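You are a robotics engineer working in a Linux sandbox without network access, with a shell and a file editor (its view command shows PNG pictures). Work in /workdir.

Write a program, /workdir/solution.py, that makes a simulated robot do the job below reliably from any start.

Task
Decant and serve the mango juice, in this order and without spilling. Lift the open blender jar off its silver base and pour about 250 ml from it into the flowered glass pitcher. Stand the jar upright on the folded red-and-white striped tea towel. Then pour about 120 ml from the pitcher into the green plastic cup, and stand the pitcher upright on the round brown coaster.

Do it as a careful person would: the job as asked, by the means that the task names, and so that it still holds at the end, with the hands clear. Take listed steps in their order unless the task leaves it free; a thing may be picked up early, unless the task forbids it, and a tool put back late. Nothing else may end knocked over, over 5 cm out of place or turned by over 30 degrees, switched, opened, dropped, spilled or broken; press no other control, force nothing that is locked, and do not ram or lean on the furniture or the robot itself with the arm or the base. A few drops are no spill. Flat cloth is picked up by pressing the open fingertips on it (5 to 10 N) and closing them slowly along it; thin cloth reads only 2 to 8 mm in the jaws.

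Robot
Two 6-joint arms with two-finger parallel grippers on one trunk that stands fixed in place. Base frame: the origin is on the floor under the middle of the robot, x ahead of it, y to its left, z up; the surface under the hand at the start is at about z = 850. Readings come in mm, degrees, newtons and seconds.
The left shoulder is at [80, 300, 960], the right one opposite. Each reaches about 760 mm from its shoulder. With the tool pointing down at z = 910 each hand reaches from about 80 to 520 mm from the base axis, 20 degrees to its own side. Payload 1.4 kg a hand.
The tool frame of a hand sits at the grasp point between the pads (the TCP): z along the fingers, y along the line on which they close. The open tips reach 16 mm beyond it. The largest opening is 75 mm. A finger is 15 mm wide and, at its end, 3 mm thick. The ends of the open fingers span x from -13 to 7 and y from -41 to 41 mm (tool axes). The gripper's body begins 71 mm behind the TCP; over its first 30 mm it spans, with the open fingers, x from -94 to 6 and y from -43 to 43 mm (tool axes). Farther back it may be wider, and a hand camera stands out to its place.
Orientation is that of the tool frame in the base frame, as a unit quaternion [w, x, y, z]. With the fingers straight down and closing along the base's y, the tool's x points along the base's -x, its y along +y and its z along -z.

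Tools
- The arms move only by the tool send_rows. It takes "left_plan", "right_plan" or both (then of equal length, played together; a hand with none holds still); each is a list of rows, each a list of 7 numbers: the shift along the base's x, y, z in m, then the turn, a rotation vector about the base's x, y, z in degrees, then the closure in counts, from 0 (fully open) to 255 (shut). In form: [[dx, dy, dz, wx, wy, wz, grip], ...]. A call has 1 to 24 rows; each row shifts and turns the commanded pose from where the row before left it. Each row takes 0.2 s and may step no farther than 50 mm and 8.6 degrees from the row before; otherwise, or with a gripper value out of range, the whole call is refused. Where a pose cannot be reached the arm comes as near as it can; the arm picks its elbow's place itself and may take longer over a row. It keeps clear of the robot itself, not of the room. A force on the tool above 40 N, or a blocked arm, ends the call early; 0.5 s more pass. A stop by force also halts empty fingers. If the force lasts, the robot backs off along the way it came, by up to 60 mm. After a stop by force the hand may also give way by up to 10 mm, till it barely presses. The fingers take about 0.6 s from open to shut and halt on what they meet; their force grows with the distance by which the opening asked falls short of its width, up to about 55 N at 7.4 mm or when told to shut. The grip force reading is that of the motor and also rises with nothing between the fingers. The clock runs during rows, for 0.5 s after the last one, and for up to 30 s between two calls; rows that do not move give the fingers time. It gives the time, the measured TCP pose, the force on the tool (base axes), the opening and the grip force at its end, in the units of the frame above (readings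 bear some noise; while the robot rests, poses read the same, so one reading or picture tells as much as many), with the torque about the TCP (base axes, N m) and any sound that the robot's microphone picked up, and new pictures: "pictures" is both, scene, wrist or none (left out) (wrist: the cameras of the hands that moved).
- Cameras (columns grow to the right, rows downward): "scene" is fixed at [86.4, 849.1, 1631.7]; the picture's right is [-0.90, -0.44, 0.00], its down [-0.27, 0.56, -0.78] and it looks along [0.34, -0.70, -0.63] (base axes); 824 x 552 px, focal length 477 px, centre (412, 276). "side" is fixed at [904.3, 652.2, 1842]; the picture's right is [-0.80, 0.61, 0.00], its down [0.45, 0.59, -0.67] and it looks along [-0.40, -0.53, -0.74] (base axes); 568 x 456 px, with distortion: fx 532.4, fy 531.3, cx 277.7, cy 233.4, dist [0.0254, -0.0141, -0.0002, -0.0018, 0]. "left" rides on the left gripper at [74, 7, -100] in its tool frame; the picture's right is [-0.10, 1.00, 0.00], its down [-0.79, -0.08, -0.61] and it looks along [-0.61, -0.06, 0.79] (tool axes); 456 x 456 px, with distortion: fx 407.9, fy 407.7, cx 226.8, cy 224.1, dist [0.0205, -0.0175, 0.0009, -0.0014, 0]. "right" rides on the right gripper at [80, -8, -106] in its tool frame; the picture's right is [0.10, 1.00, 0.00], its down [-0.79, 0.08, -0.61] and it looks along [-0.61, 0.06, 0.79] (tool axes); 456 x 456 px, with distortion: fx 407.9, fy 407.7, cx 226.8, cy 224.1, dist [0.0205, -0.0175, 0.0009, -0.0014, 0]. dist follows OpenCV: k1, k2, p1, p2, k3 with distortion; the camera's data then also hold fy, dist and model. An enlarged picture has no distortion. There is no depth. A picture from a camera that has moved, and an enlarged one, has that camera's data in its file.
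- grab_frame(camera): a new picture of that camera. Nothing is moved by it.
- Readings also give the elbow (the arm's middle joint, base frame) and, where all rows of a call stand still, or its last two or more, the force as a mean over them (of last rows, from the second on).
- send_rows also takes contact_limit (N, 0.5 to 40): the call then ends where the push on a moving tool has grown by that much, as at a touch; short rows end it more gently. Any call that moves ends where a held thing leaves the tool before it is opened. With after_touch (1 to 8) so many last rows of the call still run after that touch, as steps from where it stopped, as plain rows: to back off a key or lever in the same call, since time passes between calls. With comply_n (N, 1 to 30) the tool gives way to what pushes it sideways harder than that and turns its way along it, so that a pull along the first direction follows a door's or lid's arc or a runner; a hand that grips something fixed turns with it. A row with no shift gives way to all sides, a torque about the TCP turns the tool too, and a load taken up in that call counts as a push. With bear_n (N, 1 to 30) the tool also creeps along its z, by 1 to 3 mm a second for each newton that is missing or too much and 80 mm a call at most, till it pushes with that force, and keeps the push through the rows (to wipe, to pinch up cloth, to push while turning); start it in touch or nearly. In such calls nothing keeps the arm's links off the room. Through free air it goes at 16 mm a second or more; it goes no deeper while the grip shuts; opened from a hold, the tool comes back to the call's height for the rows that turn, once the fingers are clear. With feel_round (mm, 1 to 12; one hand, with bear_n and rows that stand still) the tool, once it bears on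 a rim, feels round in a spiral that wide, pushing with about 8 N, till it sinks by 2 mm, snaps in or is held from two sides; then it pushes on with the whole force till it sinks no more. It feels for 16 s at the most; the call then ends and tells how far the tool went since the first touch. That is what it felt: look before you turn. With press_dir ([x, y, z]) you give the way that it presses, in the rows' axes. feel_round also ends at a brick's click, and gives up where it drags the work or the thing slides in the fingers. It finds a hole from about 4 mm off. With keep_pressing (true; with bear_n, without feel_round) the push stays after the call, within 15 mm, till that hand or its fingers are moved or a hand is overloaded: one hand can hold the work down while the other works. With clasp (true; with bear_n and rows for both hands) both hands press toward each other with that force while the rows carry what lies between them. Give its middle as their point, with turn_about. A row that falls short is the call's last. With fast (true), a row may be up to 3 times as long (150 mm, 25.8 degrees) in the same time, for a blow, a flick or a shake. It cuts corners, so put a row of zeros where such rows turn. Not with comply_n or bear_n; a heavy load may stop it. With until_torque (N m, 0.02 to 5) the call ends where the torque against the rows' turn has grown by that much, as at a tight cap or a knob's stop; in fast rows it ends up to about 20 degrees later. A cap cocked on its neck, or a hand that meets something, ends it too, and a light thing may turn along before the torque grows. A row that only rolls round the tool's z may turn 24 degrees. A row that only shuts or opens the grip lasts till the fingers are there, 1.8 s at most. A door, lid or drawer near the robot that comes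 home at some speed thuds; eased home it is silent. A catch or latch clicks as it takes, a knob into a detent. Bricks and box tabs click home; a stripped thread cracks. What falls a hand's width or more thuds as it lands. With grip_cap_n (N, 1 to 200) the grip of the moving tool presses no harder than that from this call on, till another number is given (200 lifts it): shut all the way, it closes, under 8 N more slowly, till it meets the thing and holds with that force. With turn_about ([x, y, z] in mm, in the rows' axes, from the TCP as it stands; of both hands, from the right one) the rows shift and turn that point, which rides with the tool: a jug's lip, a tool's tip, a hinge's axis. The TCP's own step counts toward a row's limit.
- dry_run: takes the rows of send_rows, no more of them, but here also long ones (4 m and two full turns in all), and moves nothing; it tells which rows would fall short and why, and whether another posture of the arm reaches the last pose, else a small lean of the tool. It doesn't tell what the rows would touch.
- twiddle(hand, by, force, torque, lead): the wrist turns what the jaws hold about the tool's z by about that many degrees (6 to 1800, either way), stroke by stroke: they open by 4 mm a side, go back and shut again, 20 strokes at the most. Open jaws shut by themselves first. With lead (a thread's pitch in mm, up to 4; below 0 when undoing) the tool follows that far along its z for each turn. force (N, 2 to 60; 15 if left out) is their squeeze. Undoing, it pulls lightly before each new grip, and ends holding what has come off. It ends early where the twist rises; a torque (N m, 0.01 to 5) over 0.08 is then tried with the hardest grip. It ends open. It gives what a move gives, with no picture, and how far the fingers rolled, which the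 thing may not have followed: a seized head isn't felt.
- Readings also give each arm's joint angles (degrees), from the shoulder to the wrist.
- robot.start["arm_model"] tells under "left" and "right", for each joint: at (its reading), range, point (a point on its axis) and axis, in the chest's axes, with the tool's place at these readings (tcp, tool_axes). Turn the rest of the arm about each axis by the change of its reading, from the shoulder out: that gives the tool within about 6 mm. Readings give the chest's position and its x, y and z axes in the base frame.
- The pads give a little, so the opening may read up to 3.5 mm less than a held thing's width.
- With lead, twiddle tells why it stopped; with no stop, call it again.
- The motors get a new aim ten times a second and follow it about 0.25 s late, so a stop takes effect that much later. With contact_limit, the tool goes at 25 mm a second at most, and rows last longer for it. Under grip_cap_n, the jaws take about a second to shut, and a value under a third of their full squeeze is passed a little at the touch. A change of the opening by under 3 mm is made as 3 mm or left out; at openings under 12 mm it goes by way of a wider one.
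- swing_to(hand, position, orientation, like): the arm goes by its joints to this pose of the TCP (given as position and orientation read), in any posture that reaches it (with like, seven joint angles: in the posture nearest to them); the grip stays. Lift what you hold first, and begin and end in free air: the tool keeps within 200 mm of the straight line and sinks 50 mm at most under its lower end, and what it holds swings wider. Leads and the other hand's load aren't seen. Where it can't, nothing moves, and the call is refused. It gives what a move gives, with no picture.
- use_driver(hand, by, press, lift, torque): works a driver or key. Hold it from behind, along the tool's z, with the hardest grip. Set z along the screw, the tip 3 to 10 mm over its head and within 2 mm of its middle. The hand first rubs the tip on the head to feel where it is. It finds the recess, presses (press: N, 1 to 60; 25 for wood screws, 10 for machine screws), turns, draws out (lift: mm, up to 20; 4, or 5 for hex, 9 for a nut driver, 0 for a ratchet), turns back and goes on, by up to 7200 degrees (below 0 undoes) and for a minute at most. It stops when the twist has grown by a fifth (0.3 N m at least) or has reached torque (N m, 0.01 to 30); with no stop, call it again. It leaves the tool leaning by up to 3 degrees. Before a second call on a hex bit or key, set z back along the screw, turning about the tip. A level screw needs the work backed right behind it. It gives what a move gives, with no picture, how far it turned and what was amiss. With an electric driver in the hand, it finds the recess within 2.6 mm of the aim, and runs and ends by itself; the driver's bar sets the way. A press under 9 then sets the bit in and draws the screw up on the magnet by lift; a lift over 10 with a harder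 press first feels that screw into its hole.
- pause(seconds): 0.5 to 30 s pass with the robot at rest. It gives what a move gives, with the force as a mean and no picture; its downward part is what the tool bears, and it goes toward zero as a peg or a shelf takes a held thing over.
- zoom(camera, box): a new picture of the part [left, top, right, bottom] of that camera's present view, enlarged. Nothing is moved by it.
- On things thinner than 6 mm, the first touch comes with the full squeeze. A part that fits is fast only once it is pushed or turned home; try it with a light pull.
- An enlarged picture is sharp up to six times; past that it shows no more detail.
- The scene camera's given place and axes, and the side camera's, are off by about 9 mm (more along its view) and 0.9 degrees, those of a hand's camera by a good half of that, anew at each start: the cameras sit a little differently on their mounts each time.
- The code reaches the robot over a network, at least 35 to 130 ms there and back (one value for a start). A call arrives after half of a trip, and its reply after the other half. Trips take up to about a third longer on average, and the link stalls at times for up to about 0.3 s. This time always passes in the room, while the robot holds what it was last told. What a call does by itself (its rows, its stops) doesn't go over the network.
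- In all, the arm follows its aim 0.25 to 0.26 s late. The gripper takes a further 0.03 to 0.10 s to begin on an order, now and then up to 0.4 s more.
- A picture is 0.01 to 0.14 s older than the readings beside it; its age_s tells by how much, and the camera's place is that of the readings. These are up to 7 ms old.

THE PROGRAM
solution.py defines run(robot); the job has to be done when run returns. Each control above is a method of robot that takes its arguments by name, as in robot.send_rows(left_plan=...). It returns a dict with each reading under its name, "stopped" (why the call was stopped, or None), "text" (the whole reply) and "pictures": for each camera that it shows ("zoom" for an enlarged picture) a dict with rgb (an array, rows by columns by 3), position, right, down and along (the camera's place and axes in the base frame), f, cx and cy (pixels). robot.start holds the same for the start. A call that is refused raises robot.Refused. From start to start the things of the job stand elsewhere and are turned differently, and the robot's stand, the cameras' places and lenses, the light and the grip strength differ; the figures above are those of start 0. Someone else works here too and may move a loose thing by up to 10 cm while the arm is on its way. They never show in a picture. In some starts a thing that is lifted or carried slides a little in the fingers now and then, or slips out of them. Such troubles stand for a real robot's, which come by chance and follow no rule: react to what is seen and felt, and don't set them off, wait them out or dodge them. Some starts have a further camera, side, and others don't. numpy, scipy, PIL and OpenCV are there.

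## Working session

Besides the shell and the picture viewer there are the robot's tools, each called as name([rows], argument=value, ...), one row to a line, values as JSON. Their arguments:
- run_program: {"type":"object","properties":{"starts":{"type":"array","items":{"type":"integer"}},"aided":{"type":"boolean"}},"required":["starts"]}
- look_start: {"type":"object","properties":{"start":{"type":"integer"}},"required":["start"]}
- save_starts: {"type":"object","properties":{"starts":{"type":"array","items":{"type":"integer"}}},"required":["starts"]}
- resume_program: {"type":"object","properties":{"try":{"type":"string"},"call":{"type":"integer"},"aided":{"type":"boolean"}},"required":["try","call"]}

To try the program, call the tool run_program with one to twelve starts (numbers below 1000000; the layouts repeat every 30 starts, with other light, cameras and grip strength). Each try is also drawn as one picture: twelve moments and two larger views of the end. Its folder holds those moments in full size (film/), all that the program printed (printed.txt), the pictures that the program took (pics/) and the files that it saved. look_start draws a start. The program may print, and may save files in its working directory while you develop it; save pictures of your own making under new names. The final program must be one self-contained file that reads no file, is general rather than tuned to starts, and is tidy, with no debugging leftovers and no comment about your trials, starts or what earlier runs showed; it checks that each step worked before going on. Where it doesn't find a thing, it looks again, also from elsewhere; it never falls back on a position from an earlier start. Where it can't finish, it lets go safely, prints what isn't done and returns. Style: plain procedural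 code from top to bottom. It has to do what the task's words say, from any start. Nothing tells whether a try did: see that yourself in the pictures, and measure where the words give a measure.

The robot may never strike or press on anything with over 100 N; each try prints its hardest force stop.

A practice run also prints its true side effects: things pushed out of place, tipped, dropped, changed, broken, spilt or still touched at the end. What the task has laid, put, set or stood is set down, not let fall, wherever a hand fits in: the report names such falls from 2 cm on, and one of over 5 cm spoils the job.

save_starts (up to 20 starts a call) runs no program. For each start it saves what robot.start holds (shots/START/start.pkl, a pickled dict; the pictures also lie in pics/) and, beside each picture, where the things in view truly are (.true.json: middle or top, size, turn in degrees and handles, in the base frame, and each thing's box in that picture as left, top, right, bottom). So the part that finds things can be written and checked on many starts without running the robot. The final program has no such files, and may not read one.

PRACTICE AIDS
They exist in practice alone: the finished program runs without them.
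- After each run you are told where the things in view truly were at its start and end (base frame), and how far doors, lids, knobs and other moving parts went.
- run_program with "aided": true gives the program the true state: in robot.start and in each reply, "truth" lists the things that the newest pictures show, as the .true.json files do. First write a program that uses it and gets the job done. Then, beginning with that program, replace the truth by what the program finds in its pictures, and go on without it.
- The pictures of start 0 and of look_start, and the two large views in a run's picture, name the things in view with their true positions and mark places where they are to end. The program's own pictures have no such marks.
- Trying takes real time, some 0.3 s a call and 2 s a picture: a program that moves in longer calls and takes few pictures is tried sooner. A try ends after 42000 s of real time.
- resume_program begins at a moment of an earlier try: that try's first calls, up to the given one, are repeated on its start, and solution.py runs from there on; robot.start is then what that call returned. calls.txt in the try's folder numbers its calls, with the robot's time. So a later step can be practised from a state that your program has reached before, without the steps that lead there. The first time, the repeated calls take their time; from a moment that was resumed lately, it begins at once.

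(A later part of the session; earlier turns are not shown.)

```bash
cd /workdir && cat src/h_task.py
```

```text
# ---------------------------------------------------------------- looking round

def rest_pose(hand):
    return shift(290, 430 * HANDS[hand], 1230) @ pointing(15 * HANDS[hand], 35)


def rest(hand):
    if size(place(located(hand) - rest_pose(hand))) > 40:
        travel(hand, rest_pose(hand))


def raise_arms():
    """Lift both hands straight up out of the things, then draw them back."""
    for hand in HANDS:
        check_fingers(hand)
        x, y, z = place(located(hand))
        pitches, path = np.arange(90, 15, -5), []
        for height in np.linspace(z + 40, COUNTER + 290, 6):
            tools = shift(x, y, height) @ pointing(0, pitches)
            wanted = np.interp(height, [COUNTER + 130, COUNTER + 290], [90, 45])
            fit = np.minimum(joint_room(hand, joints_for(hand, tools)), 4) - np.abs(pitches - wanted) / 50
            path.append(tools[np.argmax(fit)])
        slide(hand, np.array(path + [rest_pose(hand)]), pace=1.4)
        check_fingers(hand)


def move_to_look(hand, points, elevation, distance, balls, avoid=None):
    """Bring an empty hand's camera to where it sees the points; tells whether it could."""
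    avoid = together(other_arm(hand), avoid) if avoid else other_arm(hand)
    for tool in viewpoints(hand, points, elevation, distance, balls, avoid):
        try:
            path = route(hand, joints_for(hand, tool))
        except GiveUp:
            continue
        S[hand]["opening"] = 75.0
        go(hand, path)
        return True
    return False


def free_hands(name):
    """The empty hands, the one nearest to a thing first."""
    hands = [hand for hand in HANDS if not S[hand]["holds"]]
    return sorted(hands, key=lambda hand: -HANDS[hand] * place(located(name))[1])


def close_look(hand, name, elevation):
    """Pictures of a standing thing from a hand that is brought near it, and from the fixed cameras."""
    move_to_look(hand, outline_of(name), elevation, 350, blockers(hand, name))
    return pictures(fixed_cameras() + [hand], name)


def inspect(name, first=None):
    """Make sure where a standing thing is, from one place after another."""
    hands = sorted(free_hands(name), key=lambda hand: hand != first)
    for elevation in (20 if name == "jar" else 35, 55):
        for hand in hands:
            if recognised(name, close_look(hand, name, elevation)):
                return hand
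            rest(hand)
    raise GiveUp(f"cannot see the {name}")


def sweep(bands, elevation):
    """Pictures of the counter's front and of its back from each hand, for these distances to its side."""
    views = []
    for hand, side in HANDS.items():
        for xs, zs, rise in (([360, 520, 680], [30], elevation), ([720, 820], [160, 340], elevation - 35)):
            for y in bands:
                points = np.stack(grid(xs, side * y + np.array([-150, 0, 150]), COUNTER + np.array(zs)), -1)
                if move_to_look(hand, points, rise, 490, blockers(hand)):
                    views.append(snap(hand))
            bands = bands[::-1]
        rest(hand)
    return views


def survey():
    """Find the things of the job and the tumblers that stand among them."""
    tiles = [np.stack(grid([340, 820], [y - 190, y + 190], [COUNTER, COUNTER + 230]), -1) for y in (-560, -190, 190, 540)]
    views = [view for camera in fixed_cameras() for tile in tiles if (view := snap(camera, tile, 10))]
    for bands, elevation in (([400, 120], 50), ([600, 260, -40], 65), ([500, 180], 38)):
        views += sweep(bands, elevation)
        for name in ("jar", "cup", "pitcher", "towel", "coaster"):
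            found = [] if name in S["found"] else candidates(name, views, WORKTOP, COUNTER + JAR_SEAT * (name == "jar"))
            if found and found[0][0] > 1.4 * SURE:
                pin(name, found[0][1], views)
        if len(S["found"]) == 5:
            break
    else:
        raise GiveUp("cannot find all the things; found: " + ", ".join(S["found"]))
    S["found"].append("blender")
    believe("blender", shift(z=-JAR_SEAT) @ located("jar"), standing_spread(5, 1))
    for name in ("jar", "pitcher"):
        close = []
        for elevation, hand in [(elevation, hand) for elevation in (25, 50) for hand in free_hands(name)]:
            close += close_look(hand, name, elevation)
            rest(hand)
            if find_handle(name, close):
                break
        else:
            raise GiveUp(f"cannot see the handle of the {name}")
        views += close
        if name == "jar":
            weigh_jar(close)
    believe("blender", shift(z=-JAR_SEAT) @ located("jar"), standing_spread(5, 1))
    hand = free_hands("cup")[0]
    move_to_look(hand, outline_of("cup") + [110, 0, 0], 45, 420, blockers(hand))
    views.append(snap(hand))
    rest(hand)
    for k, (score, point) in enumerate(candidates("glass", views, WORKTOP, COUNTER)):
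        if score > 7 and gap(point[None] + 60 * UP, 0.0, standing()) > 25:
            pin(f"glass {k}", point, views)
    S["clutter"] = SURVEYED


def weigh_jar(views):
    """Tell from the pictures how much juice the jar holds; it must be enough for the job."""
    found = [(volume, error) for volume, error in juice_in("jar", views) if volume > JAR_POUR]
    if found:
        volumes, errors = np.array(found).T
        usual = abs(volumes - np.median(volumes)) <= np.median(abs(volumes - np.median(volumes))) + 20
        S["juice"]["jar"] = np.average(volumes[usual], weights=errors[usual] ** -2)


def moved(name, before, mm=20.0):
    off = between(before, located(name))
    return size(off[:3]) > mm or (name in HANDLE and size(off[3:]) > 0.6 * mm)


def slid_by(hand, grasp):
    """The degrees by which a held vessel has turned in the jaws since it was held at this grasp."""
    return size(between(holding(hand)[1], grasp)[3:])


def approach(hand, T, name):
    """Travel to the pose T by a standing thing; False if that moves on the way, or what is held slides."""
    before, (vessel, held) = located(name), holding(hand)
    path = route(hand, joints_for(hand, T))
    far = np.flatnonzero(size(place(tool_at(hand, path) - T)) > 130)
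    if len(far) > 4:
        go(hand, path[:far[-1] + 1])
        look(fixed_cameras() + list(HANDS), name, *[vessel] * bool(vessel))
        if moved(name, before) or (vessel and slid_by(hand, held) > SLID):
            return False
        path = path[far[-1] + 1:]
    go(hand, path)
    return True


# ---------------------------------------------------------------- taking and leaving a vessel

JAW_GAP = 42.0      # the opening for going round a handle or a rim
SLID = 9.0          # a turn in the jaws after which the way is planned anew
ASKEW = {"jar": 22.0, "pitcher": 14.0}      # and one after which the vessel is gripped anew before pouring
STANDS_ON = {"jar": "towel", "pitcher": "coaster"}
OFF_CENTRE = {"towel": 35.0, "coaster": 22.0}       # how far from the middle it may stand


def reach_grasp(hand, name, grasp):
    """Guide the open jaws round a grasp by the hand's camera; False if the vessel is not there."""
    planned, way = located(name), way_in(grasp)
    S[hand]["opening"] = 75.0
    if not approach(hand, planned @ way[0], name):
        return False
    for step, stop in enumerate((0, 0, 2, 4)):
        if stop == 2:
            set_jaws(hand, JAW_GAP)
        slide(hand, located(name) @ way[max(stop - 1, 0):stop + 1], pace=0.45)
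        settle(hand)
        seen = look([hand] + fixed_cameras() * (step == 0), name)
        if (stop == 0 and not seen) or moved(name, planned, 35):
            slide(hand, planned @ way[stop::-1], pace=0.5)
            return False
    slide(hand, located(name) @ grasp, pace=0.3)
    settle(hand)
    return True


def draw_off(hand, grasp):
    """Open the jaws and take them back from a grasp."""
    relax(hand)
    S[hand].update(holds=None, load=NO_LOAD, options={"grip_cap_n": 200})
    set_jaws(hand, JAW_GAP)
    slide(hand, located(hand) @ inv(grasp) @ way_out(grasp), pace=0.45)


def check_hold(hand):
    """See how the vessel sits in the hand, if need be from close by with the other one."""
    name, other = S[hand]["holds"], OTHER[hand]
    if look([hand] + fixed_cameras() + [other], name):
        return
    for elevation in (20, 50):
        move_to_look(other, outline_of(name), elevation, 480, blockers(other, name))
        seen = look([other, hand] + fixed_cameras(), name)
        rest(other)
        if seen:
            return
    raise GiveUp(f"cannot see the {name} in the hand")


def grip_and_lift(hand, name, grasp, height):
    """Shut the jaws, take over the vessel's weight bit by bit and raise it; False if they hold nothing."""
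    arm = S[hand]
    set_jaws(hand, 0.0)
    if not 1.5 < arm["width"] < 24:
        draw_off(hand, grasp)
        return False
    relax(hand)
    arm.update(holds=name, gripped=arm["width"], grasp=grasp, taken=located(name))
    hang(name, hand)
    doubt(name, grip_spread(name, 3, 2))
    look([hand], name)
    for share in (0.35, 0.6, 0.8, 1):
        slide(hand, shift(z=1.5) @ aimed(hand), load=share * load_of(name, holding(hand)[1]), rows=4)
    slide(hand, shift(z=height - 3) @ aimed(hand), pace=0.2)
    doubt(name, grip_spread(name, 3, 2))
    check_hold(hand)
    return True


def let_go(hand, spot, grasp):
    """Lower the held vessel till the spot bears it, right it if it leans, and draw the open hand off."""
    arm = S[hand]
    name, load = arm["holds"], arm["load"]
    down = upright(spot, yaw_of(located(hand) @ inv(grasp)))
    slide(hand, shift(z=-6) @ down @ grasp, pace=0.15)
    for share in (0.65, 0.3, 0):
        follow(hand, arm["aim"], load=share * load, rows=4)
    if foot_height(name) > spot[2] + 25:
        slide(hand, shift(z=50) @ down @ grasp, pace=0.15, load=load)
        raise Stopped(f"the {name} does not come down on its place")
    if tilt_of(located(name)) > 10:
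        grasp, arm["options"] = arm["grasp"], {"grip_cap_n": 12}
        slide(hand, down @ grasp, pace=0.15)
        S["pose"][name] = inv(grasp)
    T = located(name)
    believe(name, upright([*place(T)[:2], spot[2]], yaw_of(T)), standing_spread(10, 8) + spread([0, 0, 2], 0))
    draw_off(hand, grasp)


def regain(name):
    """After a slip, take the hand away and find the vessel; it must have stayed upright."""
    hand = S["parent"][name]
    T, taken = located(name), S[hand]["taken"]
    z = taken[2, 3] if size(place(T - taken)[:2]) < 60 else COUNTER + 5
    believe(name, upright([*place(T)[:2], z], yaw_of(T)), spread([12, 12, 4], [2, 2, 8]))
    draw_off(hand, S[hand]["grasp"])
    inspect(name, hand)


def shift_pitcher(options, keep_clear):
    """Take the pitcher by its rim, and turn and shift it just over the counter."""
    hand, grasp, goal = choose_shift(options, keep_clear)
    rest(OTHER[hand])
    if reach_grasp(hand, "pitcher", grasp):
        start = located("pitcher")
        if grip_and_lift(hand, "pitcher", grasp, 14):
            slide(hand, shift(z=16) @ blend(start, goal, 6) @ holding(hand)[1], pace=0.5)
            check_hold(hand)
            let_go(hand, place(goal), holding(hand)[1])
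    inspect("pitcher", hand)


def ready_pitcher(into):
    """See to it that the pitcher's handle can be reached and that it leaves room for the jar."""
    options, keep_clear = serving_options("pitcher", into, "coaster"), None
    if on_blender():
        hand, grasp, _ = choose_grasp("jar", serving_options("jar", "pitcher", "towel"), ["pitcher"])
        keep_clear = swept(hand, located("jar") @ way_in(grasp))
    for wanted in (5.5, 4, 3, TIGHT) if keep_clear else (TIGHT, TIGHT, 0):
        beside = gap(*keep_clear, {"pitcher": located("pitcher")}) / 2.5 if keep_clear else ROOMY
        if min(choose_grasp("pitcher", options)[2], beside) >= wanted:
            return
        shift_pitcher(options, keep_clear)


def look_round():
    """Check by the fixed cameras where the loose things stand."""
    for name in ("pitcher", "cup", "coaster", "towel"):
        if not S["parent"][name] and size(place(located(name) - located("jar"))[:2]) > 50:
            look(fixed_cameras(), name)


def pick_up(name, into, onto):
    """Take a vessel by its handle and lift it a little."""
    for _ in range(5):
        look_round()
        ready_pitcher(into if name == "pitcher" else "cup")
        hand, grasp, free = choose_grasp(name, serving_options(name, into, onto))
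        if free < -3:
            raise GiveUp(f"the handle of the {name} is out of reach")
        rest(OTHER[hand])
        before = located(name)
        if inspect(name, hand) != hand or moved(name, before):
            rest(OTHER[hand])
            hand, grasp, _ = choose_grasp(name, serving_options(name, into, onto))
        if reach_grasp(hand, name, grasp) and grip_and_lift(hand, name, grasp, FIRST_LIFT):
            return
    raise GiveUp(f"could not grip the {name}")


def raise_clear(hand):
    """Bring the held vessel up to the height at which it is carried."""
    rise = CARRY_HEIGHT - place(located(S[hand]["holds"]))[2]
    if rise > 40:
        slide(hand, shift(z=rise) @ aimed(hand), pace=0.45)
        check_hold(hand)


def standing_grasp(hand, spot):
    """The yaw for standing a vessel down, and how far it must lean for the arm to have room."""
    name, held = holding(hand)
    around = standing(*FLAT)
    for share in np.linspace(0, 1, 9):
        free = stand_room(hand, name, eased(held, S[hand]["grasp"], share), spot, around)
        if free.max() > 3:
            break
    return best_yaw(free, yaw_of(located(name))), share


def stand(name, onto):
    """Stand the held vessel upright on the middle of a flat thing; tells whether it is there."""
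    hand = S["parent"][name]
    watcher, before, held = OTHER[hand], located(onto), holding(hand)[1]
    rest(watcher)
    yaw, share = standing_grasp(hand, top_of(onto))
    grasp = eased(held, S[hand]["grasp"], share)
    column = shift(z=np.array([0, 70, CARRY_HEIGHT - top_of(onto)[2]])) @ upright(top_of(onto), yaw)
    if not approach(hand, column[-1] @ grasp, onto):
        return False
    points = np.concatenate([carry(shift(z=30) @ column[0], skin(name)), outline_of(onto)])
    move_to_look(watcher, points, 25, 400, blockers(watcher, name), swept(hand, column @ grasp, name, held))
    cameras = [hand, watcher] + fixed_cameras()
    seen = look(cameras, onto, name)
    if onto not in seen:
        inspect(onto)
        rest(watcher)
    if name not in seen:
        check_hold(hand)
    for height in (50, 16, 0):
        if moved(onto, before) or slid_by(hand, held) > SLID:
            return False
        grasp = eased(holding(hand)[1], S[hand]["grasp"], share)
        if height:
            slide(hand, shift(z=height) @ upright(top_of(onto), yaw) @ grasp, pace=0.5)
            settle(hand, 2.5)
            look(cameras, name, onto)
    let_go(hand, top_of(onto), grasp)
    if name not in look(cameras, name, onto):
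        inspect(name)
    rest(watcher)
    rest(hand)
    return size(place(located(name) - located(onto))[:2]) < OFF_CENTRE[onto]


def free_spot(hand):
    """A place for the held vessel: where it stood, else near the counter's front, else where it is to end."""
    (name, held), planned = holding(hand), S[hand]["grasp"]
    front = min(place(located(thing))[0] for thing in ("cup", "coaster", "towel"))
    spots = [np.array([x, HANDS[hand] * y, COUNTER]) for x in (front + 25, front + 70) for y in range(-100, 500, 60)]
    spots += [place(S[hand]["taken"])] * bool(S[hand]["taken"][2, 3] < COUNTER + 30)
    scores = [min(gap(spot[None], 60.0, standing()) / 2.5, 6) - size(spot - place(located(name))) / 200 for spot in spots]
    spots, scores = spots + [top_of(STANDS_ON[name])], scores + [1.0]
    for k, spot in enumerate(spots):
        free = stand_room(hand, name, eased(held, planned, 0.5), spot, standing(*FLAT)).max()
        scores[k] += 3 * min(free - 4, 0)
    return spots[np.argmax(scores)]


def put_aside(hand):
    """Stand the held vessel on a free place."""
    name, held = holding(hand)
    spot = free_spot(hand)
    yaw, share = standing_grasp(hand, spot)
    grasp = eased(held, S[hand]["grasp"], share)
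    if size(place(located(hand) - upright(spot, yaw) @ grasp)) > 70:
        raise_clear(hand)
        travel(hand, upright([*spot[:2], CARRY_HEIGHT], yaw) @ grasp)
    slide(hand, upright(spot + 20 * UP, yaw) @ grasp, pace=0.5)
    settle(hand, 2.5)
    look([hand] + fixed_cameras(), name)
    let_go(hand, spot, eased(holding(hand)[1], S[hand]["grasp"], share))


# ---------------------------------------------------------------- pouring
#
# The juice is poured in a few short tilts.  After each, the vessel keeps what its shape holds at
# that tilt and some more, which is learnt from the level that the juice has reached.

HELD_BACK = {"jar": (22.0, 18.0), "pitcher": (64.0, 15.0)}      # that extra, and its doubt
FIRST_SHARE, ENOUGH = 0.72, 0.94        # of the amount: the aim of the first tilt, and what will do


def tilt_to(hand, mouth, yaw, tilt, pace):
    """Tilt the held vessel along its path over a mouth."""
    name, held = holding(hand)
    now = tilt_of(aimed(hand) @ inv(held))
    tilts = np.linspace(now, tilt, 2 + int(abs(tilt - now) / 10))[1:]
    slide(hand, pour_tools(name, mouth, yaw, tilts, held, S[hand]["grasp"]), pace=pace, load=load_of(name, held, tilt))


def juice_view(name):
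    """Points of a vessel that a camera should see to read the juice's level, and a good elevation and distance."""
    points = carry(located(name), ring(30, 100, 60) if name == "cup" else ring(60, 22, 60))
    return np.concatenate([outline_of(name), points]), *((62, 340) if name == "cup" else (22, 420))


def watch_pour(hand, into, yaw, tilts):
    """Place the free hand's camera to see the lip, the mouth under it and the juice."""
    name, held = holding(hand)
    poses = pouring(name, top_of(into), yaw, tilts)
    lip = carry(poses[-1], skin(name)[skin(name)[:, 2] > 150])
    balls = together(blockers(*HANDS, name, into), screen_of(name, poses[0]),
                     arm_balls(hand, joints_for(hand, poses[0] @ held)))
    tools = pour_tools(name, top_of(into), yaw, np.arange(0, tilts[-1] + 15, 12), held, S[hand]["grasp"])
    points, elevation, distance = juice_view(into)
    move_to_look(OTHER[hand], np.concatenate([lip, points]), elevation, distance, balls, swept(hand, tools, name, held))


def take_level(name, into, vessel, cameras):
    """Correct what is thought to have been poured by the level in either vessel; tells whether that shows."""
    juice = S["juice"]
    views = [view for view in pictures(cameras, vessel, margin=20) if take_fit(fit_to(view, vessel, vessel))]
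    found = juice_in(vessel, views)
    if vessel == name:
        found = [(juice[name] + juice[into] - volume, error + 4) for volume, error in found]
    found = [(volume, error) for volume, error in found if (volume - juice[into]) ** 2 < 16 * (S["doubt"] + error ** 2)]
    for volume, error in found:
        gain = S["doubt"] / (S["doubt"] + error ** 2)
        more = gain * (volume - juice[into])
        juice[name], juice[into] = juice[name] - more, juice[into] + more
        S["held back"], S["doubt"] = S["held back"] - more, (1 - gain) * S["doubt"]
    return bool(found)


def seek_level(name, into):
    """Look for the level from elsewhere: in the vessel that got the juice, else in the one that gave it."""
    hand = OTHER[S["parent"][name]]
    for vessel in (into, name):
        move_to_look(hand, *juice_view(vessel), blockers(hand, vessel))
        if take_level(name, into, vessel, [hand] + fixed_cameras()):
            break


def pour_once(hand, into, yaw, amount):
    """One tilt that should pour the amount, and back to where nothing runs."""
    name, juice, mouth, width = S[hand]["holds"], S["juice"], top_of(into), S[hand]["width"]
    tilt = min(tilt_keeping(name, juice[name] - amount - S["held back"]), POUR_PATH[name][-1, 0])
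    back = tilt_keeping(name, juice[name] - amount) - 22
    tilt_to(hand, mouth, yaw, tilt - 9, 0.6)
    if abs(S[hand]["width"] - width) < 0.6:         # else the vessel has shifted in the jaws
        lag = np.clip(tilt - 9 - tilt_of(located(name)), -1.5, 1.5)
        tilt_to(hand, mouth, yaw, tilt + lag + 0.5, 0.2)
        wait(1.2)
    flown = max(juice[name] - kept_at(name, tilt_of(located(name))) - S["held back"], 0)
    juice[name], juice[into] = juice[name] - flown, juice[into] + flown
    S["doubt"] += (0.04 * juice[into] + 3) ** 2
    tilt_to(hand, mouth, yaw, back, 0.6)
    wait(1.5)


def pour(name, into, amount):
    """Tilt the held vessel over another until that has got the amount; False if it had to break off."""
    hand, juice = S["parent"][name], S["juice"]
    held, planned, before = holding(hand)[1], S[hand]["grasp"], located(into)
    cameras = [hand, OTHER[hand]] + fixed_cameras()
    rest(OTHER[hand])
    yaw = best_yaw(pour_room(hand, name, held, planned, top_of(into), standing(*FLAT)), yaw_of(located(name)))
    if not approach(hand, pour_tools(name, top_of(into), yaw, 0.0, held, planned), into):
        return False
    onset = tilt_keeping(name, juice[name])
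    watch_pour(hand, into, yaw, np.array([onset - 18, onset + 12]))
    seen, mouth, measured, tilts = look(cameras, into, name), None, True, [0.55 * onset, onset - 18]
    try:
        for _ in range(10):
            steady = len(seen) == 2 and not moved(into, before, 30) and slid_by(hand, held) < SLID
            if not (steady and measured) or juice[into] > ENOUGH * amount:
                break
            mouth = top_of(into)
            if tilts:
                tilt_to(hand, mouth, yaw, tilts.pop(0), 0.6)
                settle(hand, 3)
                seen = look(cameras, into, name)
            else:
                pour_once(hand, into, yaw, min(amount - juice[into], FIRST_SHARE * amount))
                seen = look(cameras, into, name)
                measured = take_level(name, into, into, cameras[1:])
        else:
            raise GiveUp(f"the {name} gives no more juice")
    finally:
        if mouth is not None and S[hand]["width"] > 0.4 * S[hand]["gripped"]:
            tilt_to(hand, mouth, yaw, 0.0, 0.7)
    check_hold(hand)
    if into not in seen:
        inspect(into)
    if not measured:
        seek_level(name, into)
    return juice[into] > ENOUGH * amount


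# ---------------------------------------------------------------- the job

STEPS = ["pour from the jar into the pitcher", "stand the jar on the towel",
         "pour from the pitcher into the cup", "stand the pitcher on the coaster"]


def serve(name, into, onto, amount):
    """Pour from a vessel and stand it down; a step that something gets in the way of is begun anew."""
    S["held back"], S["doubt"] = HELD_BACK[name][0], HELD_BACK[name][1] ** 2
    poured, stops, regrips = False, 0, 0
    for _ in range(24):
        hand = next((hand for hand in HANDS if S[hand]["holds"]), None)
        try:
            if not hand:
                pick_up(name, None if poured else into, onto)
            elif by_rim(S[hand]["grasp"]):
                put_aside(hand)
            elif not poured and slid_by(hand, S[hand]["grasp"]) > ASKEW[name] and regrips < 3:
                regrips += 1
                put_aside(hand)
            elif place(located(name))[2] < CARRY_HEIGHT - 40:
                raise_clear(hand)
            elif not poured:
                poured = pour(name, into, amount)
                S["done"] += int(poured)
            elif stand(name, onto):
                S["done"] += 1
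                return
        except Slipped:
            regain(next(S[hand]["holds"] for hand in HANDS if S[hand]["holds"]))
        except Stopped:
            stops += 1
            if stops > 3:
                raise
    raise GiveUp(f"too many troubles with the {name}")


def wind_up():
    """Stand down whatever is still held, and take the hands away."""
    for hand in sorted(HANDS, key=lambda hand: bool(S[hand]["holds"])):
        try:
            if S[hand]["holds"]:
                put_aside(hand)
            rest(hand)
        except (GiveUp, S["robot"].Refused) as why:
            print(f"The {hand} arm stays where it is: {why}.")


def run(robot):
    begin(robot)
    try:
        raise_arms()
        survey()
        serve("jar", "pitcher", "towel", JAR_POUR)
        serve("pitcher", "cup", "coaster", CUP_POUR)
    except (GiveUp, robot.Refused) as why:
        print(f"Stopped: {why}. Not done: {'; '.join(STEPS[S['done']:])}.")
        wind_up()
```

```bash
cd /workdir && ls runs | tail -12 && cat dev/dbg.py && cat dev/rp.py && cat dev/ed.py
```

```text
017_start27
018_start27
019_start27
020_start27
021_start27
022_start27
023_start10
024_start10
025_start30
025_start31
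025_start53
025_start57


# ======== development wrapper
import pickle, copy, time, io, traceback, builtins
from scipy.optimize import least_squares
NAMES={'jar':'blender jar','pitcher':'flowered glass pitcher','cup':'plastic cup','coaster':'coaster','towel':'folded tea towel'}
OBJ={'jar':([24,0,116],[104.8,0,150]),'pitcher':([16.5,0,108],[90.5,0,140])}
D={'truth':{},'fresh':{},'log':[],'out':io.StringIO(),'calls':0,'pics':0,'t':0,'depth':0}
def dprint(*a): builtins.print(f"[{D['calls']} t{D['t']:.0f}]"+' '*D['depth'],*a,file=D['out'])
def pose_of_truth(name,t):
    if name not in OBJ: return upright([*t['centre'][:2],850],t['yaw'])
    c,hd=[np.array(x,float) for x in OBJ[name]]; d=np.array(t['handles'][0])-t['centre']
    if t['tilt']==0:
        T=upright([0,0,0],t['yaw']); T[:3,3]=t['centre']-T[:3,:3]@c; T[2,3]=t['foot_top_z'][0]; return T
    best=None
    for ti in (t['tilt'],-t['tilt']):
      for dy in((0,) if abs(ti)<60 else (0,90,180,270)):
        R0=turn('z',t['yaw']+dy)@turn('y',-ti)
        def f(v):
            R=nudge(R0,np.r_[0,0,0,v])[:3,:3]
            return np.r_[R@(hd-c)-d,(np.degrees(np.arccos(R[2,2]))-t['tilt'])*1.5,100*(R[:2,0]-np.hypot(*R[:2,0])*turn('z',t['yaw'])[:2,0])]
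        s=least_squares(f,np.zeros(3)+.5)
        if best is None or s.cost<best[0]: best=(s.cost,nudge(R0,np.r_[0,0,0,s.x]))
    T=best[1]; T[:3,3]=t['centre']-T[:3,:3]@c
    return T
def snapshot(): return copy.deepcopy({k:v for k,v in S.items() if k not in('robot','lens','random')})
class Spy:
    def __init__(s,robot): s.r=robot; s.start=robot.start; s.Refused=robot.Refused
    def __getattr__(s,m):
        def call(**kw):
            t1=time.time(); r=getattr(s.r,m)(**kw); t1=time.time()-t1; D['calls']+=1; D['t']=r.get('time_s',D['t'])
            e={'call':D['calls'],'real':t1,'m':m,'t':D['t'],'stack':[f.name for f in traceback.extract_stack()[:-1] if f.name in globals()],'reply':{k:v for k,v in r.items() if k not in('text','pictures','arm_model')}}
            if m=='zoom':
                D['pics']+=1; p=dict(r['pictures']['zoom']); p['png']=cv2.imencode('.png',p.pop('rgb'))[1]; e.update(view=p,camera=kw['camera'],S=snapshot())
            else:
                e['arms']={h:{k:S[h][k] for k in('aim','command','load','trim','holds')} for h in HANDS}; e['kw']=kw
                e['held']={h:S['pose'][S[h]['holds']] for h in HANDS if S[h]['holds']}; e['off']={h:S['pose'][h] for h in HANDS}
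                for h in e['held']:
                    if r[h+'_grip_force']<30 or abs(r[h+'_gripper_width']-S[h]['width'])>0.5: dprint('GRIP',h,r[h+'_gripper_width'],r[h+'_grip_force'])
                if r.get('stopped'): dprint('STOP',r['text'][:300])
                elif 'ound' in r.get('text',''): dprint('SOUND',[l for l in r['text'].splitlines() if 'ound' in l])
            D['log'].append(e); return r
        return call
def fmt(r):
    if isinstance(r,(float,np.floating)): return f'{r:.1f}'
    if isinstance(r,(str,int,bool,np.bool_)): return str(r)
    return ''
def traced(f):
    def g(*a,**k):
        dprint('>',f.__name__,*filter(None,map(fmt,a))); D['depth']+=1
        try: r=f(*a,**k)
        except Exception as x: dprint('<!',f.__name__,repr(x)[:200]); raise
        finally: D['depth']-=1
        if isinstance(r,(bool,np.bool_)) and not r: dprint('<',f.__name__,r)
        return r
    return g
for _n in 'seek_level raise_clear check_hold find_in_jaws reach_grasp grip_and_lift let_go shift_pitcher inspect pick_up pour stand survey approach regain put_aside find_again pour_once watch_pour'.split(): globals()[_n]=traced(globals()[_n])
def wrap(f):
    old=globals()[f.__name__[2:]]; globals()[f.__name__[2:]]=lambda *a,**k: f(old,*a,**k)
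@wrap
def w_take_fit(f,fit):
    r=f(fit); D.setdefault('sc',[]).append(f"{fit['score']:.0f}"); return r
@wrap
def w_recognised(f,name,views):
    a=located(name); D['sc']=[]; r=f(name,views); d=between(a,located(name)); h=S['parent'][name]
    dprint('  see',name,'held' if h else '',' '.join(v['camera'][:2]+s for v,s in zip(views,D['sc'])),'' if r else 'UNSEEN',f"d{size(d[:3]):.0f}/{size(d[3:]):.1f}",'BIG' if size(d[:3])>12 or size(d[3:])>5 and name in HANDLE else '',f"tilt {tilt_of(located(name)):.1f} w{S[h]['width']} slid {Rotation.from_matrix((S['pose'][name]@S[h]['grasp'])[:3,:3]).as_euler('YZX',degrees=True).round().astype(int).tolist()}" if h else ''); return r
@wrap
def w_candidates(f,name,*a):
    r=f(name,*a); dprint('  cand',name,[(round(s),*p[:2].round().astype(int).tolist()) for s,p in r[:6]]); return r
@wrap
def w_find_handle(f,name,*a):
    r=f(name,*a); dprint('  handle',name,r,round(yaw_of(located(name))),place(located(name)).round()); return r
@wrap
def w_level_in(f,v,name):
    r=f(v,name); ray=unit(place(located(v['camera']+' camera')-located(name))); dprint('  level',name,v['camera'],f"L{r[0]:.1f} c{r[1]:.2f} lo{r[2]:.0f} el{np.degrees(np.arcsin(ray[2])):.0f} V{volume_under(name,r[0]):.0f}"); return r
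@wrap
def w_take_level(f,name,into,*a):
    p=S['juice'][into]; r=f(name,into,*a); dprint(f"  POURED {into} model {p:.0f} -> {S['juice'][into]:.0f} back {S['held back']:.0f} sd {S['doubt']**.5:.0f} left {S['juice'][name]:.0f}"); return r
@wrap
def w_move_to_look(f,*a):
    r=f(*a)
    if not r: dprint('  NO VIEWPOINT',a[0])
    return r
@wrap
def w_run(f,robot):
    t0=time.process_time(); t1=time.time()
    try: f(Spy(robot))
    except Exception: dprint(traceback.format_exc()); raise
    finally:
        dprint('cpu',round(time.process_time()-t0),'real',round(time.time()-t1),'pics',D['pics'],{k:round(v) for k,v in S['juice'].items()})
        if not D.get('replay'):
            pickle.dump({'log':D['log'],'start':{k:v for k,v in robot.start.items()},'lens':{c:{k:v for k,v in l.items() if k!='rgb'} for c,l in S['lens'].items()}},open('log.pkl','wb')); open('out.txt','w').write(D['out'].getvalue())
"replay a logged run with the run's own solution.py (or the current source), watching the filter"
import sys,pickle,glob,numpy as np,cv2
np.set_printoptions(precision=1,suppress=True,linewidth=220)
RUN=glob.glob(f'/workdir/runs/{sys.argv[1]}')[0]; UNTIL=int(sys.argv[2])
if 'own' in sys.argv: exec(open(RUN+'/solution.py').read())
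else: exec(''.join(open(f).read() for f in sorted(glob.glob('/workdir/src/[a-h]_*.py')))+open('/workdir/dev/dbg.py').read())
D['replay']=True; LOG=pickle.load(open(RUN+'/log.pkl','rb'))
class End(BaseException): pass
class Replay:
    class Refused(Exception): pass
    def __init__(s): s.start=LOG['start']; s.k=0; s.truth={t['name']:t for t in s.start.get('truth',[])}
    def __getattr__(s,m):
        def call(**kw):
            if s.k>=min(UNTIL,len(LOG['log'])): raise End
            e=LOG['log'][s.k]; s.k+=1
            if e['m']!=m: dprint('OUT OF STEP',m,e['m']); raise End
            s.truth.update({t['name']:t for t in e['reply'].get('truth') or []})
            r=dict(e['reply'],text='')
            if m=='zoom': r['pictures']={'zoom':dict({k:v for k,v in e['view'].items() if k!='png'},rgb=cv2.imdecode(e['view']['png'],1))}; r['pictures']['zoom']['call']=e['call']
            return r
        return call
R=Replay()
def errs():
    return ' '.join(f"{n[:3]}{between(pose_of_truth(n,R.truth[NAMES[n]]),located(n))[:3].round().astype(int).tolist()}" for n in NAMES if n in S['found'] and NAMES[n] in R.truth and not S['parent'][n])
@wrap
def w_fit_to(f,view,name,shape,more=0.):
    r=f(view,name,shape,more); r.update(who=(view['camera'],view.get('call'),shape),view=view,name=name); return r
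@wrap
def w_take_fit(f,fit):
    if fit['score']>=SEEN and 'd' in fit:
        cov=fit['H']@S['cov']@fit['H'].T+MODEL_ERROR; m=fit['d']@inv(cov)@fit['d']
    r=f(fit)
    if r and 'v' in sys.argv: dprint('     fit',*fit['who'],f"s{fit['score']:.0f} sh{fit['share']:.2f} n{fit['points']} m{m:.1f}",fit['d'],errs())
    return r
if __name__=='__main__':
    try: run(R)
    except End: pass
    print(D['out'].getvalue())
def sub(path,*pairs):
    path='/workdir/'+path; s=open(path).read()
    for a,b in pairs:
        assert a in s,(path,a[:60]); s=s.replace(a,b)
    open(path,'w').write(s)
def cut(path,a,b,new):
    path='/workdir/'+path; s=open(path).read(); i=s.index(a); j=s.index(b,i) if b else len(s); open(path,'w').write(s[:i]+new+s[j:])
```

```bash
cd /workdir && grep -n "" runs/025_start53/out.txt | sed -n 1,400p | cut -c1-200 | grep -n -i -E "shift_pitcher|reach_grasp|choose|inspect|Stopped|pour|stand" | head -60
```

```text
18:18:[53 t76]  > shift_pitcher
19:19:[53 t76]   > reach_grasp right pitcher
27:27:[64 t95]   < reach_grasp False
28:28:[64 t95]   > inspect pitcher right
33:33:[68 t99]  > shift_pitcher
34:34:[68 t99]   > reach_grasp right pitcher
41:41:[80 t110]   < reach_grasp False
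42:42:[80 t110]   > inspect pitcher right
44:44:[84 t113]  > shift_pitcher
45:45:[84 t113]   > reach_grasp right pitcher
53:53:[102 t128]   < reach_grasp False
54:54:[102 t128]   > inspect pitcher right
56:56:[106 t132]  > shift_pitcher
57:57:[106 t132]   > reach_grasp right pitcher
65:65:[124 t148]   < reach_grasp False
66:66:[124 t148]   > inspect pitcher right
68:68:[128 t152]  > inspect jar right
70:70:[132 t157]  > reach_grasp right jar
81:81:[165 t192] > pour jar pitcher 250.0
85:85:[170 t200]  > watch_pour right pitcher 120.0
92:92:[185 t215]  > pour_once right pitcher 120.0 180.0
98:98:[197 t229]    POURED pitcher model 195 -> 168 back 49 sd 10 left 155
99:99:[197 t229]  > pour_once right pitcher 120.0 81.7
105:105:[209 t244]    POURED pitcher model 263 -> 261 back 50 sd 10 left 62
108:108:[214 t251] > stand jar towel
126:126:[251 t298]  > shift_pitcher
127:127:[251 t298]   > reach_grasp right pitcher
135:135:[268 t316]   < reach_grasp False
136:136:[268 t316]   > inspect pitcher right
138:138:[272 t319]  > shift_pitcher
139:139:[272 t319]   > reach_grasp right pitcher
147:147:[289 t335]   < reach_grasp False
148:148:[289 t335]   > inspect pitcher right
150:150:[293 t339]  > shift_pitcher
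151:151:[293 t339]   > reach_grasp right pitcher
159:159:[306 t352]   < reach_grasp False
160:160:[306 t352]   > inspect pitcher right
```

```bash
cd /workdir && sed -n 1,70p runs/025_start53/out.txt | cut -c1-200; echo; sed -n 1,60p runs/025_start30/out.txt | cut -c1-200
```

```text
[6 t9] > survey
[32 t40]    cand jar [(55, 746, 0), (26, 792, -37), (8, 664, -61)]
[32 t40]    cand cup [(99, 373, -219)]
[32 t40]    cand pitcher [(54, 547, -177), (4, 677, -102)]
[32 t40]    cand towel [(17, 369, 257)]
[32 t40]    cand coaster [(73, 363, -76)]
[37 t61]    handle jar True 124 [ 742.    6. 1000.]
[37 t61]    level jar scene L73.8 c0.44 lo33 el62 V334
[37 t61]    level jar side L71.3 c0.69 lo33 el66 V312
[37 t61]    level jar left L94.9 c0.41 lo33 el43 V515
[42 t67]    handle pitcher True 1 [ 547. -178.  850.]
[45 t76]    cand glass [(61, 586, -328), (50, 577, -448), (24, 591, -570), (19, 602, -703), (6, 781, 37), (5, 773, -31)]
[45 t76] > pick_up jar pitcher towel
[47 t76]    see pitcher  sc15 si17  d0/0.0  
[49 t76]    see cup  sc21 si24  d0/0.0  
[51 t76]    see coaster  sc14 si19  d0/0.0  
[53 t76]    see towel  sc14 si11  d0/0.1  
[53 t76]  > shift_pitcher
[53 t76]   > reach_grasp right pitcher
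[53 t76]    > approach right pitcher
[56 t89]       see pitcher  sc17 si17  d0/0.0  
[61 t92]      see pitcher  ri-0 sc14 si17  d0/0.0  
[63 t94]    > find_again pitcher
[63 t94]       cand pitcher []
[63 t94]    < find_again False
[63 t94]      see pitcher  ri0 UNSEEN d0/0.0  
[64 t95]   < reach_grasp False
[64 t95]   > inspect pitcher right
[68 t99]    > find_again pitcher
[68 t99]       cand pitcher [(32, 555, -181)]
[68 t99]       handle pitcher True 1 [ 550. -179.  850.]
[68 t99]      see pitcher  sc15 si18 ri13  d1/0.2  
[68 t99]  > shift_pitcher
[68 t99]   > reach_grasp right pitcher
[68 t99]    > approach right pitcher
[72 t102]       see pitcher  sc18 si18 ri10  d0/0.0  
[79 t108]    > find_again pitcher
[79 t108]       cand pitcher [(17, 640, -177)]
[79 t108]       handle pitcher False 0 [ 639. -176.  850.]
[79 t108]      see pitcher  ri-3 sc-51 si-62  d89/1.3 BIG 
[80 t110]   < reach_grasp False
[80 t110]   > inspect pitcher right
[84 t113]      see pitcher  sc15 si7 ri21  d1/0.1  
[84 t113]  > shift_pitcher
[84 t113]   > reach_grasp right pitcher
[84 t113]    > approach right pitcher
[88 t116]       see pitcher  sc15 si13 ri5  d0/0.0  
[96 t122]      see pitcher  ri3 sc12 si7  d0/0.1  
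[101 t127]    > find_again pitcher
[101 t127]       cand pitcher []
[101 t127]    < find_again False
[101 t127]      see pitcher  ri4 UNSEEN d0/0.0  
[102 t128]   < reach_grasp False
[102 t128]   > inspect pitcher right
[106 t132]      see pitcher  sc16 si12 ri16  d0/0.1  
[106 t132]  > shift_pitcher
[106 t132]   > reach_grasp right pitcher
[106 t132]    > approach right pitcher
[110 t136]       see pitcher  sc18 si12 ri3  d0/0.0  
[118 t142]      see pitcher  ri4 sc15 si9  d0/0.0  
[123 t147]    > find_again pitcher
[123 t147]       cand pitcher []
[123 t147]    < find_again False
[123 t147]      see pitcher  ri3 UNSEEN d0/0.0  
[124 t148]   < reach_grasp False
[124 t148]   > inspect pitcher right
[128 t152]      see pitcher  sc16 si9 ri14  d0/0.0  
[128 t152]  > inspect jar right
[132 t157]     see jar  sc26 si22 ri33  d0/0.1  
[132 t157]  > reach_grasp right jar

[6 t9] > survey
[32 t42]    cand jar [(63, 786, 153)]
[32 t42]    cand cup [(137, 528, -166)]
[32 t42]    cand pitcher [(84, 551, 106)]
[32 t42]    cand towel [(13, 455, 456)]
[32 t42]    cand coaster [(68, 362, 131)]
[64 t129]    cand towel [(26, 453, 461)]
[69 t141]    handle jar True 122 [ 785.  153. 1000.]
[69 t141]    level jar scene L75.9 c0.38 lo33 el50 V351
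[69 t141]    level jar side L74.0 c0.62 lo33 el52 V335
[69 t141]    level jar left L78.7 c0.60 lo33 el42 V375
[74 t149]    handle pitcher True 6 [551. 104. 850.]
[77 t157]    cand glass [(98, 623, -301), (92, 634, -178), (68, 641, -421), (56, 652, -552), (11, 543, -157), (9, 587, -744)]
[77 t157] > pick_up jar pitcher towel
[79 t157]  > find_again pitcher
[79 t157]     cand pitcher [(41, 555, 102)]
[79 t157]     handle pitcher True 5 [554. 102. 850.]
[79 t157]    see pitcher  sc29 si24  d0/0.5  
[81 t157]    see cup  sc23 si27  d0/0.0  
[83 t157]    see coaster  sc19 si18  d0/0.1  
[85 t157]    see towel  sc5 si4  d1/0.1  
[85 t157]  > shift_pitcher
[85 t157]   > reach_grasp left pitcher
[85 t157]    > approach left pitcher
[89 t177]     > find_again pitcher
[89 t177]        cand pitcher [(44, 554, 102)]
[89 t177]        handle pitcher True 5 [554. 102. 850.]
[89 t177]       see pitcher  sc29 si25 le18  d1/0.3  
[95 t182]      see pitcher  le3 sc30 si10  d0/0.1  
[97 t184]    > find_again pitcher
[97 t184]       cand pitcher []
[97 t184]    < find_again False
[97 t184]      see pitcher  le3 UNSEEN d0/0.0  
[98 t185]   < reach_grasp False
[98 t185]   > inspect pitcher left
[102 t189]      see pitcher  sc29 si11 le22  d0/0.0  
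[102 t189]  > shift_pitcher
[102 t189]   > reach_grasp left pitcher
[102 t189]    > approach left pitcher
[105 t194]       see pitcher  sc32 si11  d0/0.0  
[113 t201]      see pitcher  le3 sc30 si12  d0/0.0  
[118 t205]    > find_again pitcher
[118 t205]       cand pitcher []
[118 t205]    < find_again False
[118 t205]      see pitcher  le2 UNSEEN d0/0.0  
[119 t207]   < reach_grasp False
[119 t207]   > inspect pitcher left
[123 t211]      see pitcher  sc33 si11 le23  d0/0.0  
[123 t211]  > shift_pitcher
[123 t211]   > reach_grasp left pitcher
[123 t211]    > approach left pitcher
[127 t215]     > find_again pitcher
[127 t215]        cand pitcher [(44, 554, 102)]
[127 t215]        handle pitcher True 5 [554. 102. 850.]
[127 t215]       see pitcher  sc33 si26 le18  d0/0.3  
[135 t222]    > find_again pitcher
[135 t222]       cand pitcher [(41, 554, 102)]
[135 t222]       handle pitcher True 5 [554. 102. 850.]
[135 t222]      see pitcher  le2 sc30 si3  d0/0.2  
[140 t228]    > find_again pitcher
```

```bash
cd /workdir && cat runs/025_start31/out.txt | cut -c1-200 | head -150
```

```text
[6 t10] > survey
[32 t47]    cand jar [(52, 782, -152), (12, 803, -233)]
[32 t47]    cand cup [(78, 468, -519)]
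[32 t47]    cand pitcher [(69, 428, -317)]
[32 t47]    cand towel [(27, 439, 133)]
[32 t47]    cand coaster [(32, 417, -127)]
[37 t68]    handle jar True 124 [ 786. -153. 1001.]
[37 t68]    level jar scene L171.4 c0.14 lo63 el37 V1231
[37 t68]    level jar side L69.5 c0.44 lo33 el48 V297
[37 t68]    level jar right L67.7 c0.59 lo33 el41 V281
[42 t73]    handle pitcher True 6 [ 430. -311.  850.]
[45 t81]    cand glass [(46, 632, -486), (38, 617, -606), (16, 636, -728), (8, 482, -525)]
[45 t81] > pick_up jar pitcher towel
[47 t81]    see pitcher  sc-13 si37  d0/0.3  
[49 t81]  > find_again cup
[49 t81]     cand cup [(41, 485, -520)]
[49 t81]    see cup  sc22 si23  d1/0.1  
[51 t81]  > find_again coaster
[51 t81]     cand coaster []
[51 t81]  < find_again False
[51 t81]    see coaster  sc0 si-10 UNSEEN d0/0.0  
[53 t81]  > find_again towel
[53 t81]     cand towel [(40, 431, 126)]
[53 t81]    see towel  sc15 si-17  d42/1.4 BIG 
[53 t81]  > shift_pitcher
[53 t81]   > reach_grasp right pitcher
[53 t81]    > approach right pitcher
[57 t93]       see pitcher  sc-13 si34 ri1  d0/0.1  
[62 t97]    > find_again pitcher
[62 t97]       cand pitcher [(35, 434, -316)]
[62 t97]       handle pitcher False 69 [ 429. -323.  850.]
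[62 t97]      see pitcher  ri3 sc3 si9  d12/62.3 BIG 
[63 t100]   < reach_grasp False
[63 t100]   > inspect pitcher right
[67 t103]    > find_again pitcher
[67 t103]       cand pitcher [(57, 436, -313)]
[67 t103]       handle pitcher False 6 [ 436. -313.  850.]
[67 t103]      see pitcher  sc5 si3 ri32  d13/62.1 BIG 
[67 t103]  > shift_pitcher
[67 t103]   > reach_grasp right pitcher
[67 t103]    > approach right pitcher
[75 t113]    > find_again pitcher
[75 t113]       cand pitcher [(35, 434, -316)]
[75 t113]       handle pitcher True 7 [ 436. -312.  850.]
[75 t113]      see pitcher  ri5 sc6 si-5  d1/0.4  
[79 t117]      see pitcher  ri6  d0/0.1  
[85 t124]      see pitcher  ri7  d0/0.0  
[87 t126]      see pitcher  ri8  d0/0.0  
[89 t128]   > grip_and_lift right pitcher 14
[91 t130]    > find_in_jaws pitcher 15.5
[91 t130]    < find_in_jaws False
[91 t130]      see pitcher held ri6  d5/1.8  tilt 1.3 w7.0 slid [1, -1, 3]
[96 t138]    > check_hold right
[99 t138]       see pitcher held ri8 sc12 si26  d18/7.7 BIG tilt 4.2 w6.7 slid [-1, 0, 10]
[101 t148]   > check_hold right
[104 t148]      see pitcher held ri5 sc21 si25  d5/1.6  tilt 1.6 w6.7 slid [-1, 0, 8]
[104 t148]   > let_go right
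[110 t159]   > inspect pitcher right
[114 t162]    > find_again pitcher
[114 t162]       cand pitcher [(54, 442, -316)]
[114 t162]       handle pitcher True -52 [ 439. -321.  847.]
[114 t162]      see pitcher  sc24 si21 ri-6  d8/0.5  
[114 t162]  > inspect jar right
[118 t167]   > find_again jar
[118 t167]      cand jar [(35, 789, -157)]
[118 t167]      handle jar True 123 [ 792. -155. 1002.]
[118 t167]     see jar  sc-21 si23 ri-0  d4/0.7  
[118 t167]  > reach_grasp right jar
[118 t167]   > approach right jar
[122 t170]      see jar  sc-27 si24 ri32  d0/0.0  
[127 t176]     see jar  ri17 sc-21 si21  d0/0.0  
[132 t181]     see jar  ri17  d0/0.0  
[137 t187]     see jar  ri18  d0/0.0  
[139 t190]     see jar  ri18  d0/0.0  
[140 t191]  > grip_and_lift right jar 22.0
[142 t192]   > find_in_jaws jar 19.8
[142 t192]   < find_in_jaws False
[142 t192]     see jar held ri10  d6/1.8  tilt 0.7 w11.5 slid [1, 0, 2]
[147 t202]   > check_hold right
[150 t202]      see jar held ri13 sc25 si16  d18/1.5 BIG tilt 1.8 w11.8 slid [1, 2, 1]
[150 t202] > pour jar pitcher 250.0
[150 t202]  > approach right pitcher
[154 t208]   > find_again pitcher
[154 t208]      cand pitcher [(46, 442, -314)]
[154 t208]      handle pitcher True -52 [ 443. -315.  846.]
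[154 t208]     see pitcher  sc28 si20 ri5  d6/0.4  
[154 t208]     see jar held sc46 si47 ri11  d9/1.4  tilt 1.5 w11.8 slid [-1, 2, 1]
[155 t213]  > watch_pour right pitcher 120.0
[160 t218]  > find_again pitcher
[160 t218]     cand pitcher [(58, 442, -316)]
[160 t218]     handle pitcher True -54 [ 443. -316.  847.]
[160 t218]    see pitcher  ri0 le10 sc21 si0  d2/1.3  
[160 t218]    see jar held ri12 le22 sc29 si45  d4/1.4  tilt 2.4 w11.8 slid [-1, 2, 2]
[165 t225]    see pitcher  ri0 le27 sc21 si23  d0/0.2  
[165 t225]    see jar held ri12 le18 sc17 si15  d3/1.8  tilt 40.7 w11.5 slid [-1, 1, 1]
[172 t231]    see pitcher  ri0 le25 sc23 si23  d0/0.1  
[172 t231]    see jar held ri7 le31 sc16 si17  d2/0.7  tilt 56.9 w11.5 slid [-1, 0, 2]
[172 t231]  > pour_once right pitcher 120.0 180.0
[181 t246]    see pitcher  ri0 le23 sc23 si21  d0/0.1  
[181 t246]    see jar held ri10 le28 sc19 si3  d14/2.1 BIG tilt 57.4 w11.5 slid [1, -1, 1]
[184 t246]    level pitcher left L20.7 c0.92 lo5 el32 V189
[184 t246]    level pitcher scene L15.4 c0.50 lo5 el52 V122
[184 t246]    level pitcher side L18.5 c0.26 lo5 el59 V161
[184 t246]    POURED pitcher model 182 -> 169 back 35 sd 9 left 119
[184 t246]  > pour_once right pitcher 120.0 81.4
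[193 t263]    see pitcher  ri0 le21 sc27 si24  d0/0.0  
[193 t263]    see jar held ri4 le32 sc22 si13  d6/4.4  tilt 60.5 w11.5 slid [-3, -3, 2]
[196 t263]    level pitcher left L31.3 c0.91 lo5 el32 V327
[196 t263]    level pitcher scene L24.8 c0.46 lo5 el52 V242
[196 t263]    level pitcher side L15.7 c0.18 lo5 el59 V125
[196 t263]    POURED pitcher model 243 -> 243 back 36 sd 12 left 44
[198 t272]  > check_hold right
[202 t272]     see jar held ri12 sc35 si41 le18  d11/4.7  tilt 3.1 w11.5 slid [0, 2, 2]
[202 t272] > stand jar towel
[203 t278]  > approach right towel
[207 t281]   > find_again towel
[207 t281]      cand towel [(6, 435, 125)]
[207 t281]   < find_again False
[207 t281]     see towel  sc-5 si-9 ri0 UNSEEN d0/0.0  
[207 t281]     see jar held sc37 si32 ri12  d5/0.8  tilt 2.2 w11.5 slid [0, 1, 2]
[213 t290]  > find_again towel
[213 t290]     cand towel [(8, 433, 126)]
[213 t290]  < find_again False
[213 t290]    see towel  ri0 le-24 sc-15 si-7 UNSEEN d0/0.0  
[213 t290]    see jar held ri12 le18 sc26 si47  d4/0.5  tilt 1.7 w11.5 slid [0, 1, 3]
[213 t290]  > inspect towel
[217 t294]   > find_again towel
[217 t294]      cand towel [(33, 447, 132)]
[217 t294]     see towel  sc-8 si-7 le24  d23/0.4 BIG 
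[218 t300] < stand False
[218 t300] > stand jar towel
[218 t300]  > approach right towel
[224 t305]    see towel  ri0 le-2 sc-17 si6  d0/0.1  
[224 t305]    see jar held ri12 le20 sc34 si44  d3/0.4  tilt 2.1 w11.5 slid [-1, 1, 2]
[230 t310]    see jar held ri10 le23 sc23 si46  d3/0.3  tilt 0.6 w11.5 slid [-1, 1, 2]
[230 t310]    see towel  ri0 le-8 sc-10 si7  d0/0.1  
[236 t315]    see jar held ri11 le25 sc-22 si40  d1/0.7  tilt 0.2 w11.5 slid [0, 1, 3]
[236 t315]    see towel  ri0 le-5 sc-9 si7  d0/0.0  
[236 t315]  > let_go right
[246 t330]    see jar  ri17 le28 sc-26 si47  d2/0.3  
[246 t330]    see towel  ri0 le-6 sc-13 si8  d0/0.1  
[249 t343] > pick_up pitcher cup coaster
[251 t343]    see pitcher  sc8 si24  d0/0.0  
[253 t343]    see cup  sc26 si21  d1/0.1  
[255 t343]  > find_again coaster
[255 t343]     cand coaster []
[255 t343]  < find_again False
[255 t343]    see coaster  sc-10 si-9 UNSEEN d0/0.0  
[255 t343]  > inspect pitcher right
[259 t348]     see pitcher  sc4 si25 ri15  d0/0.0  
```

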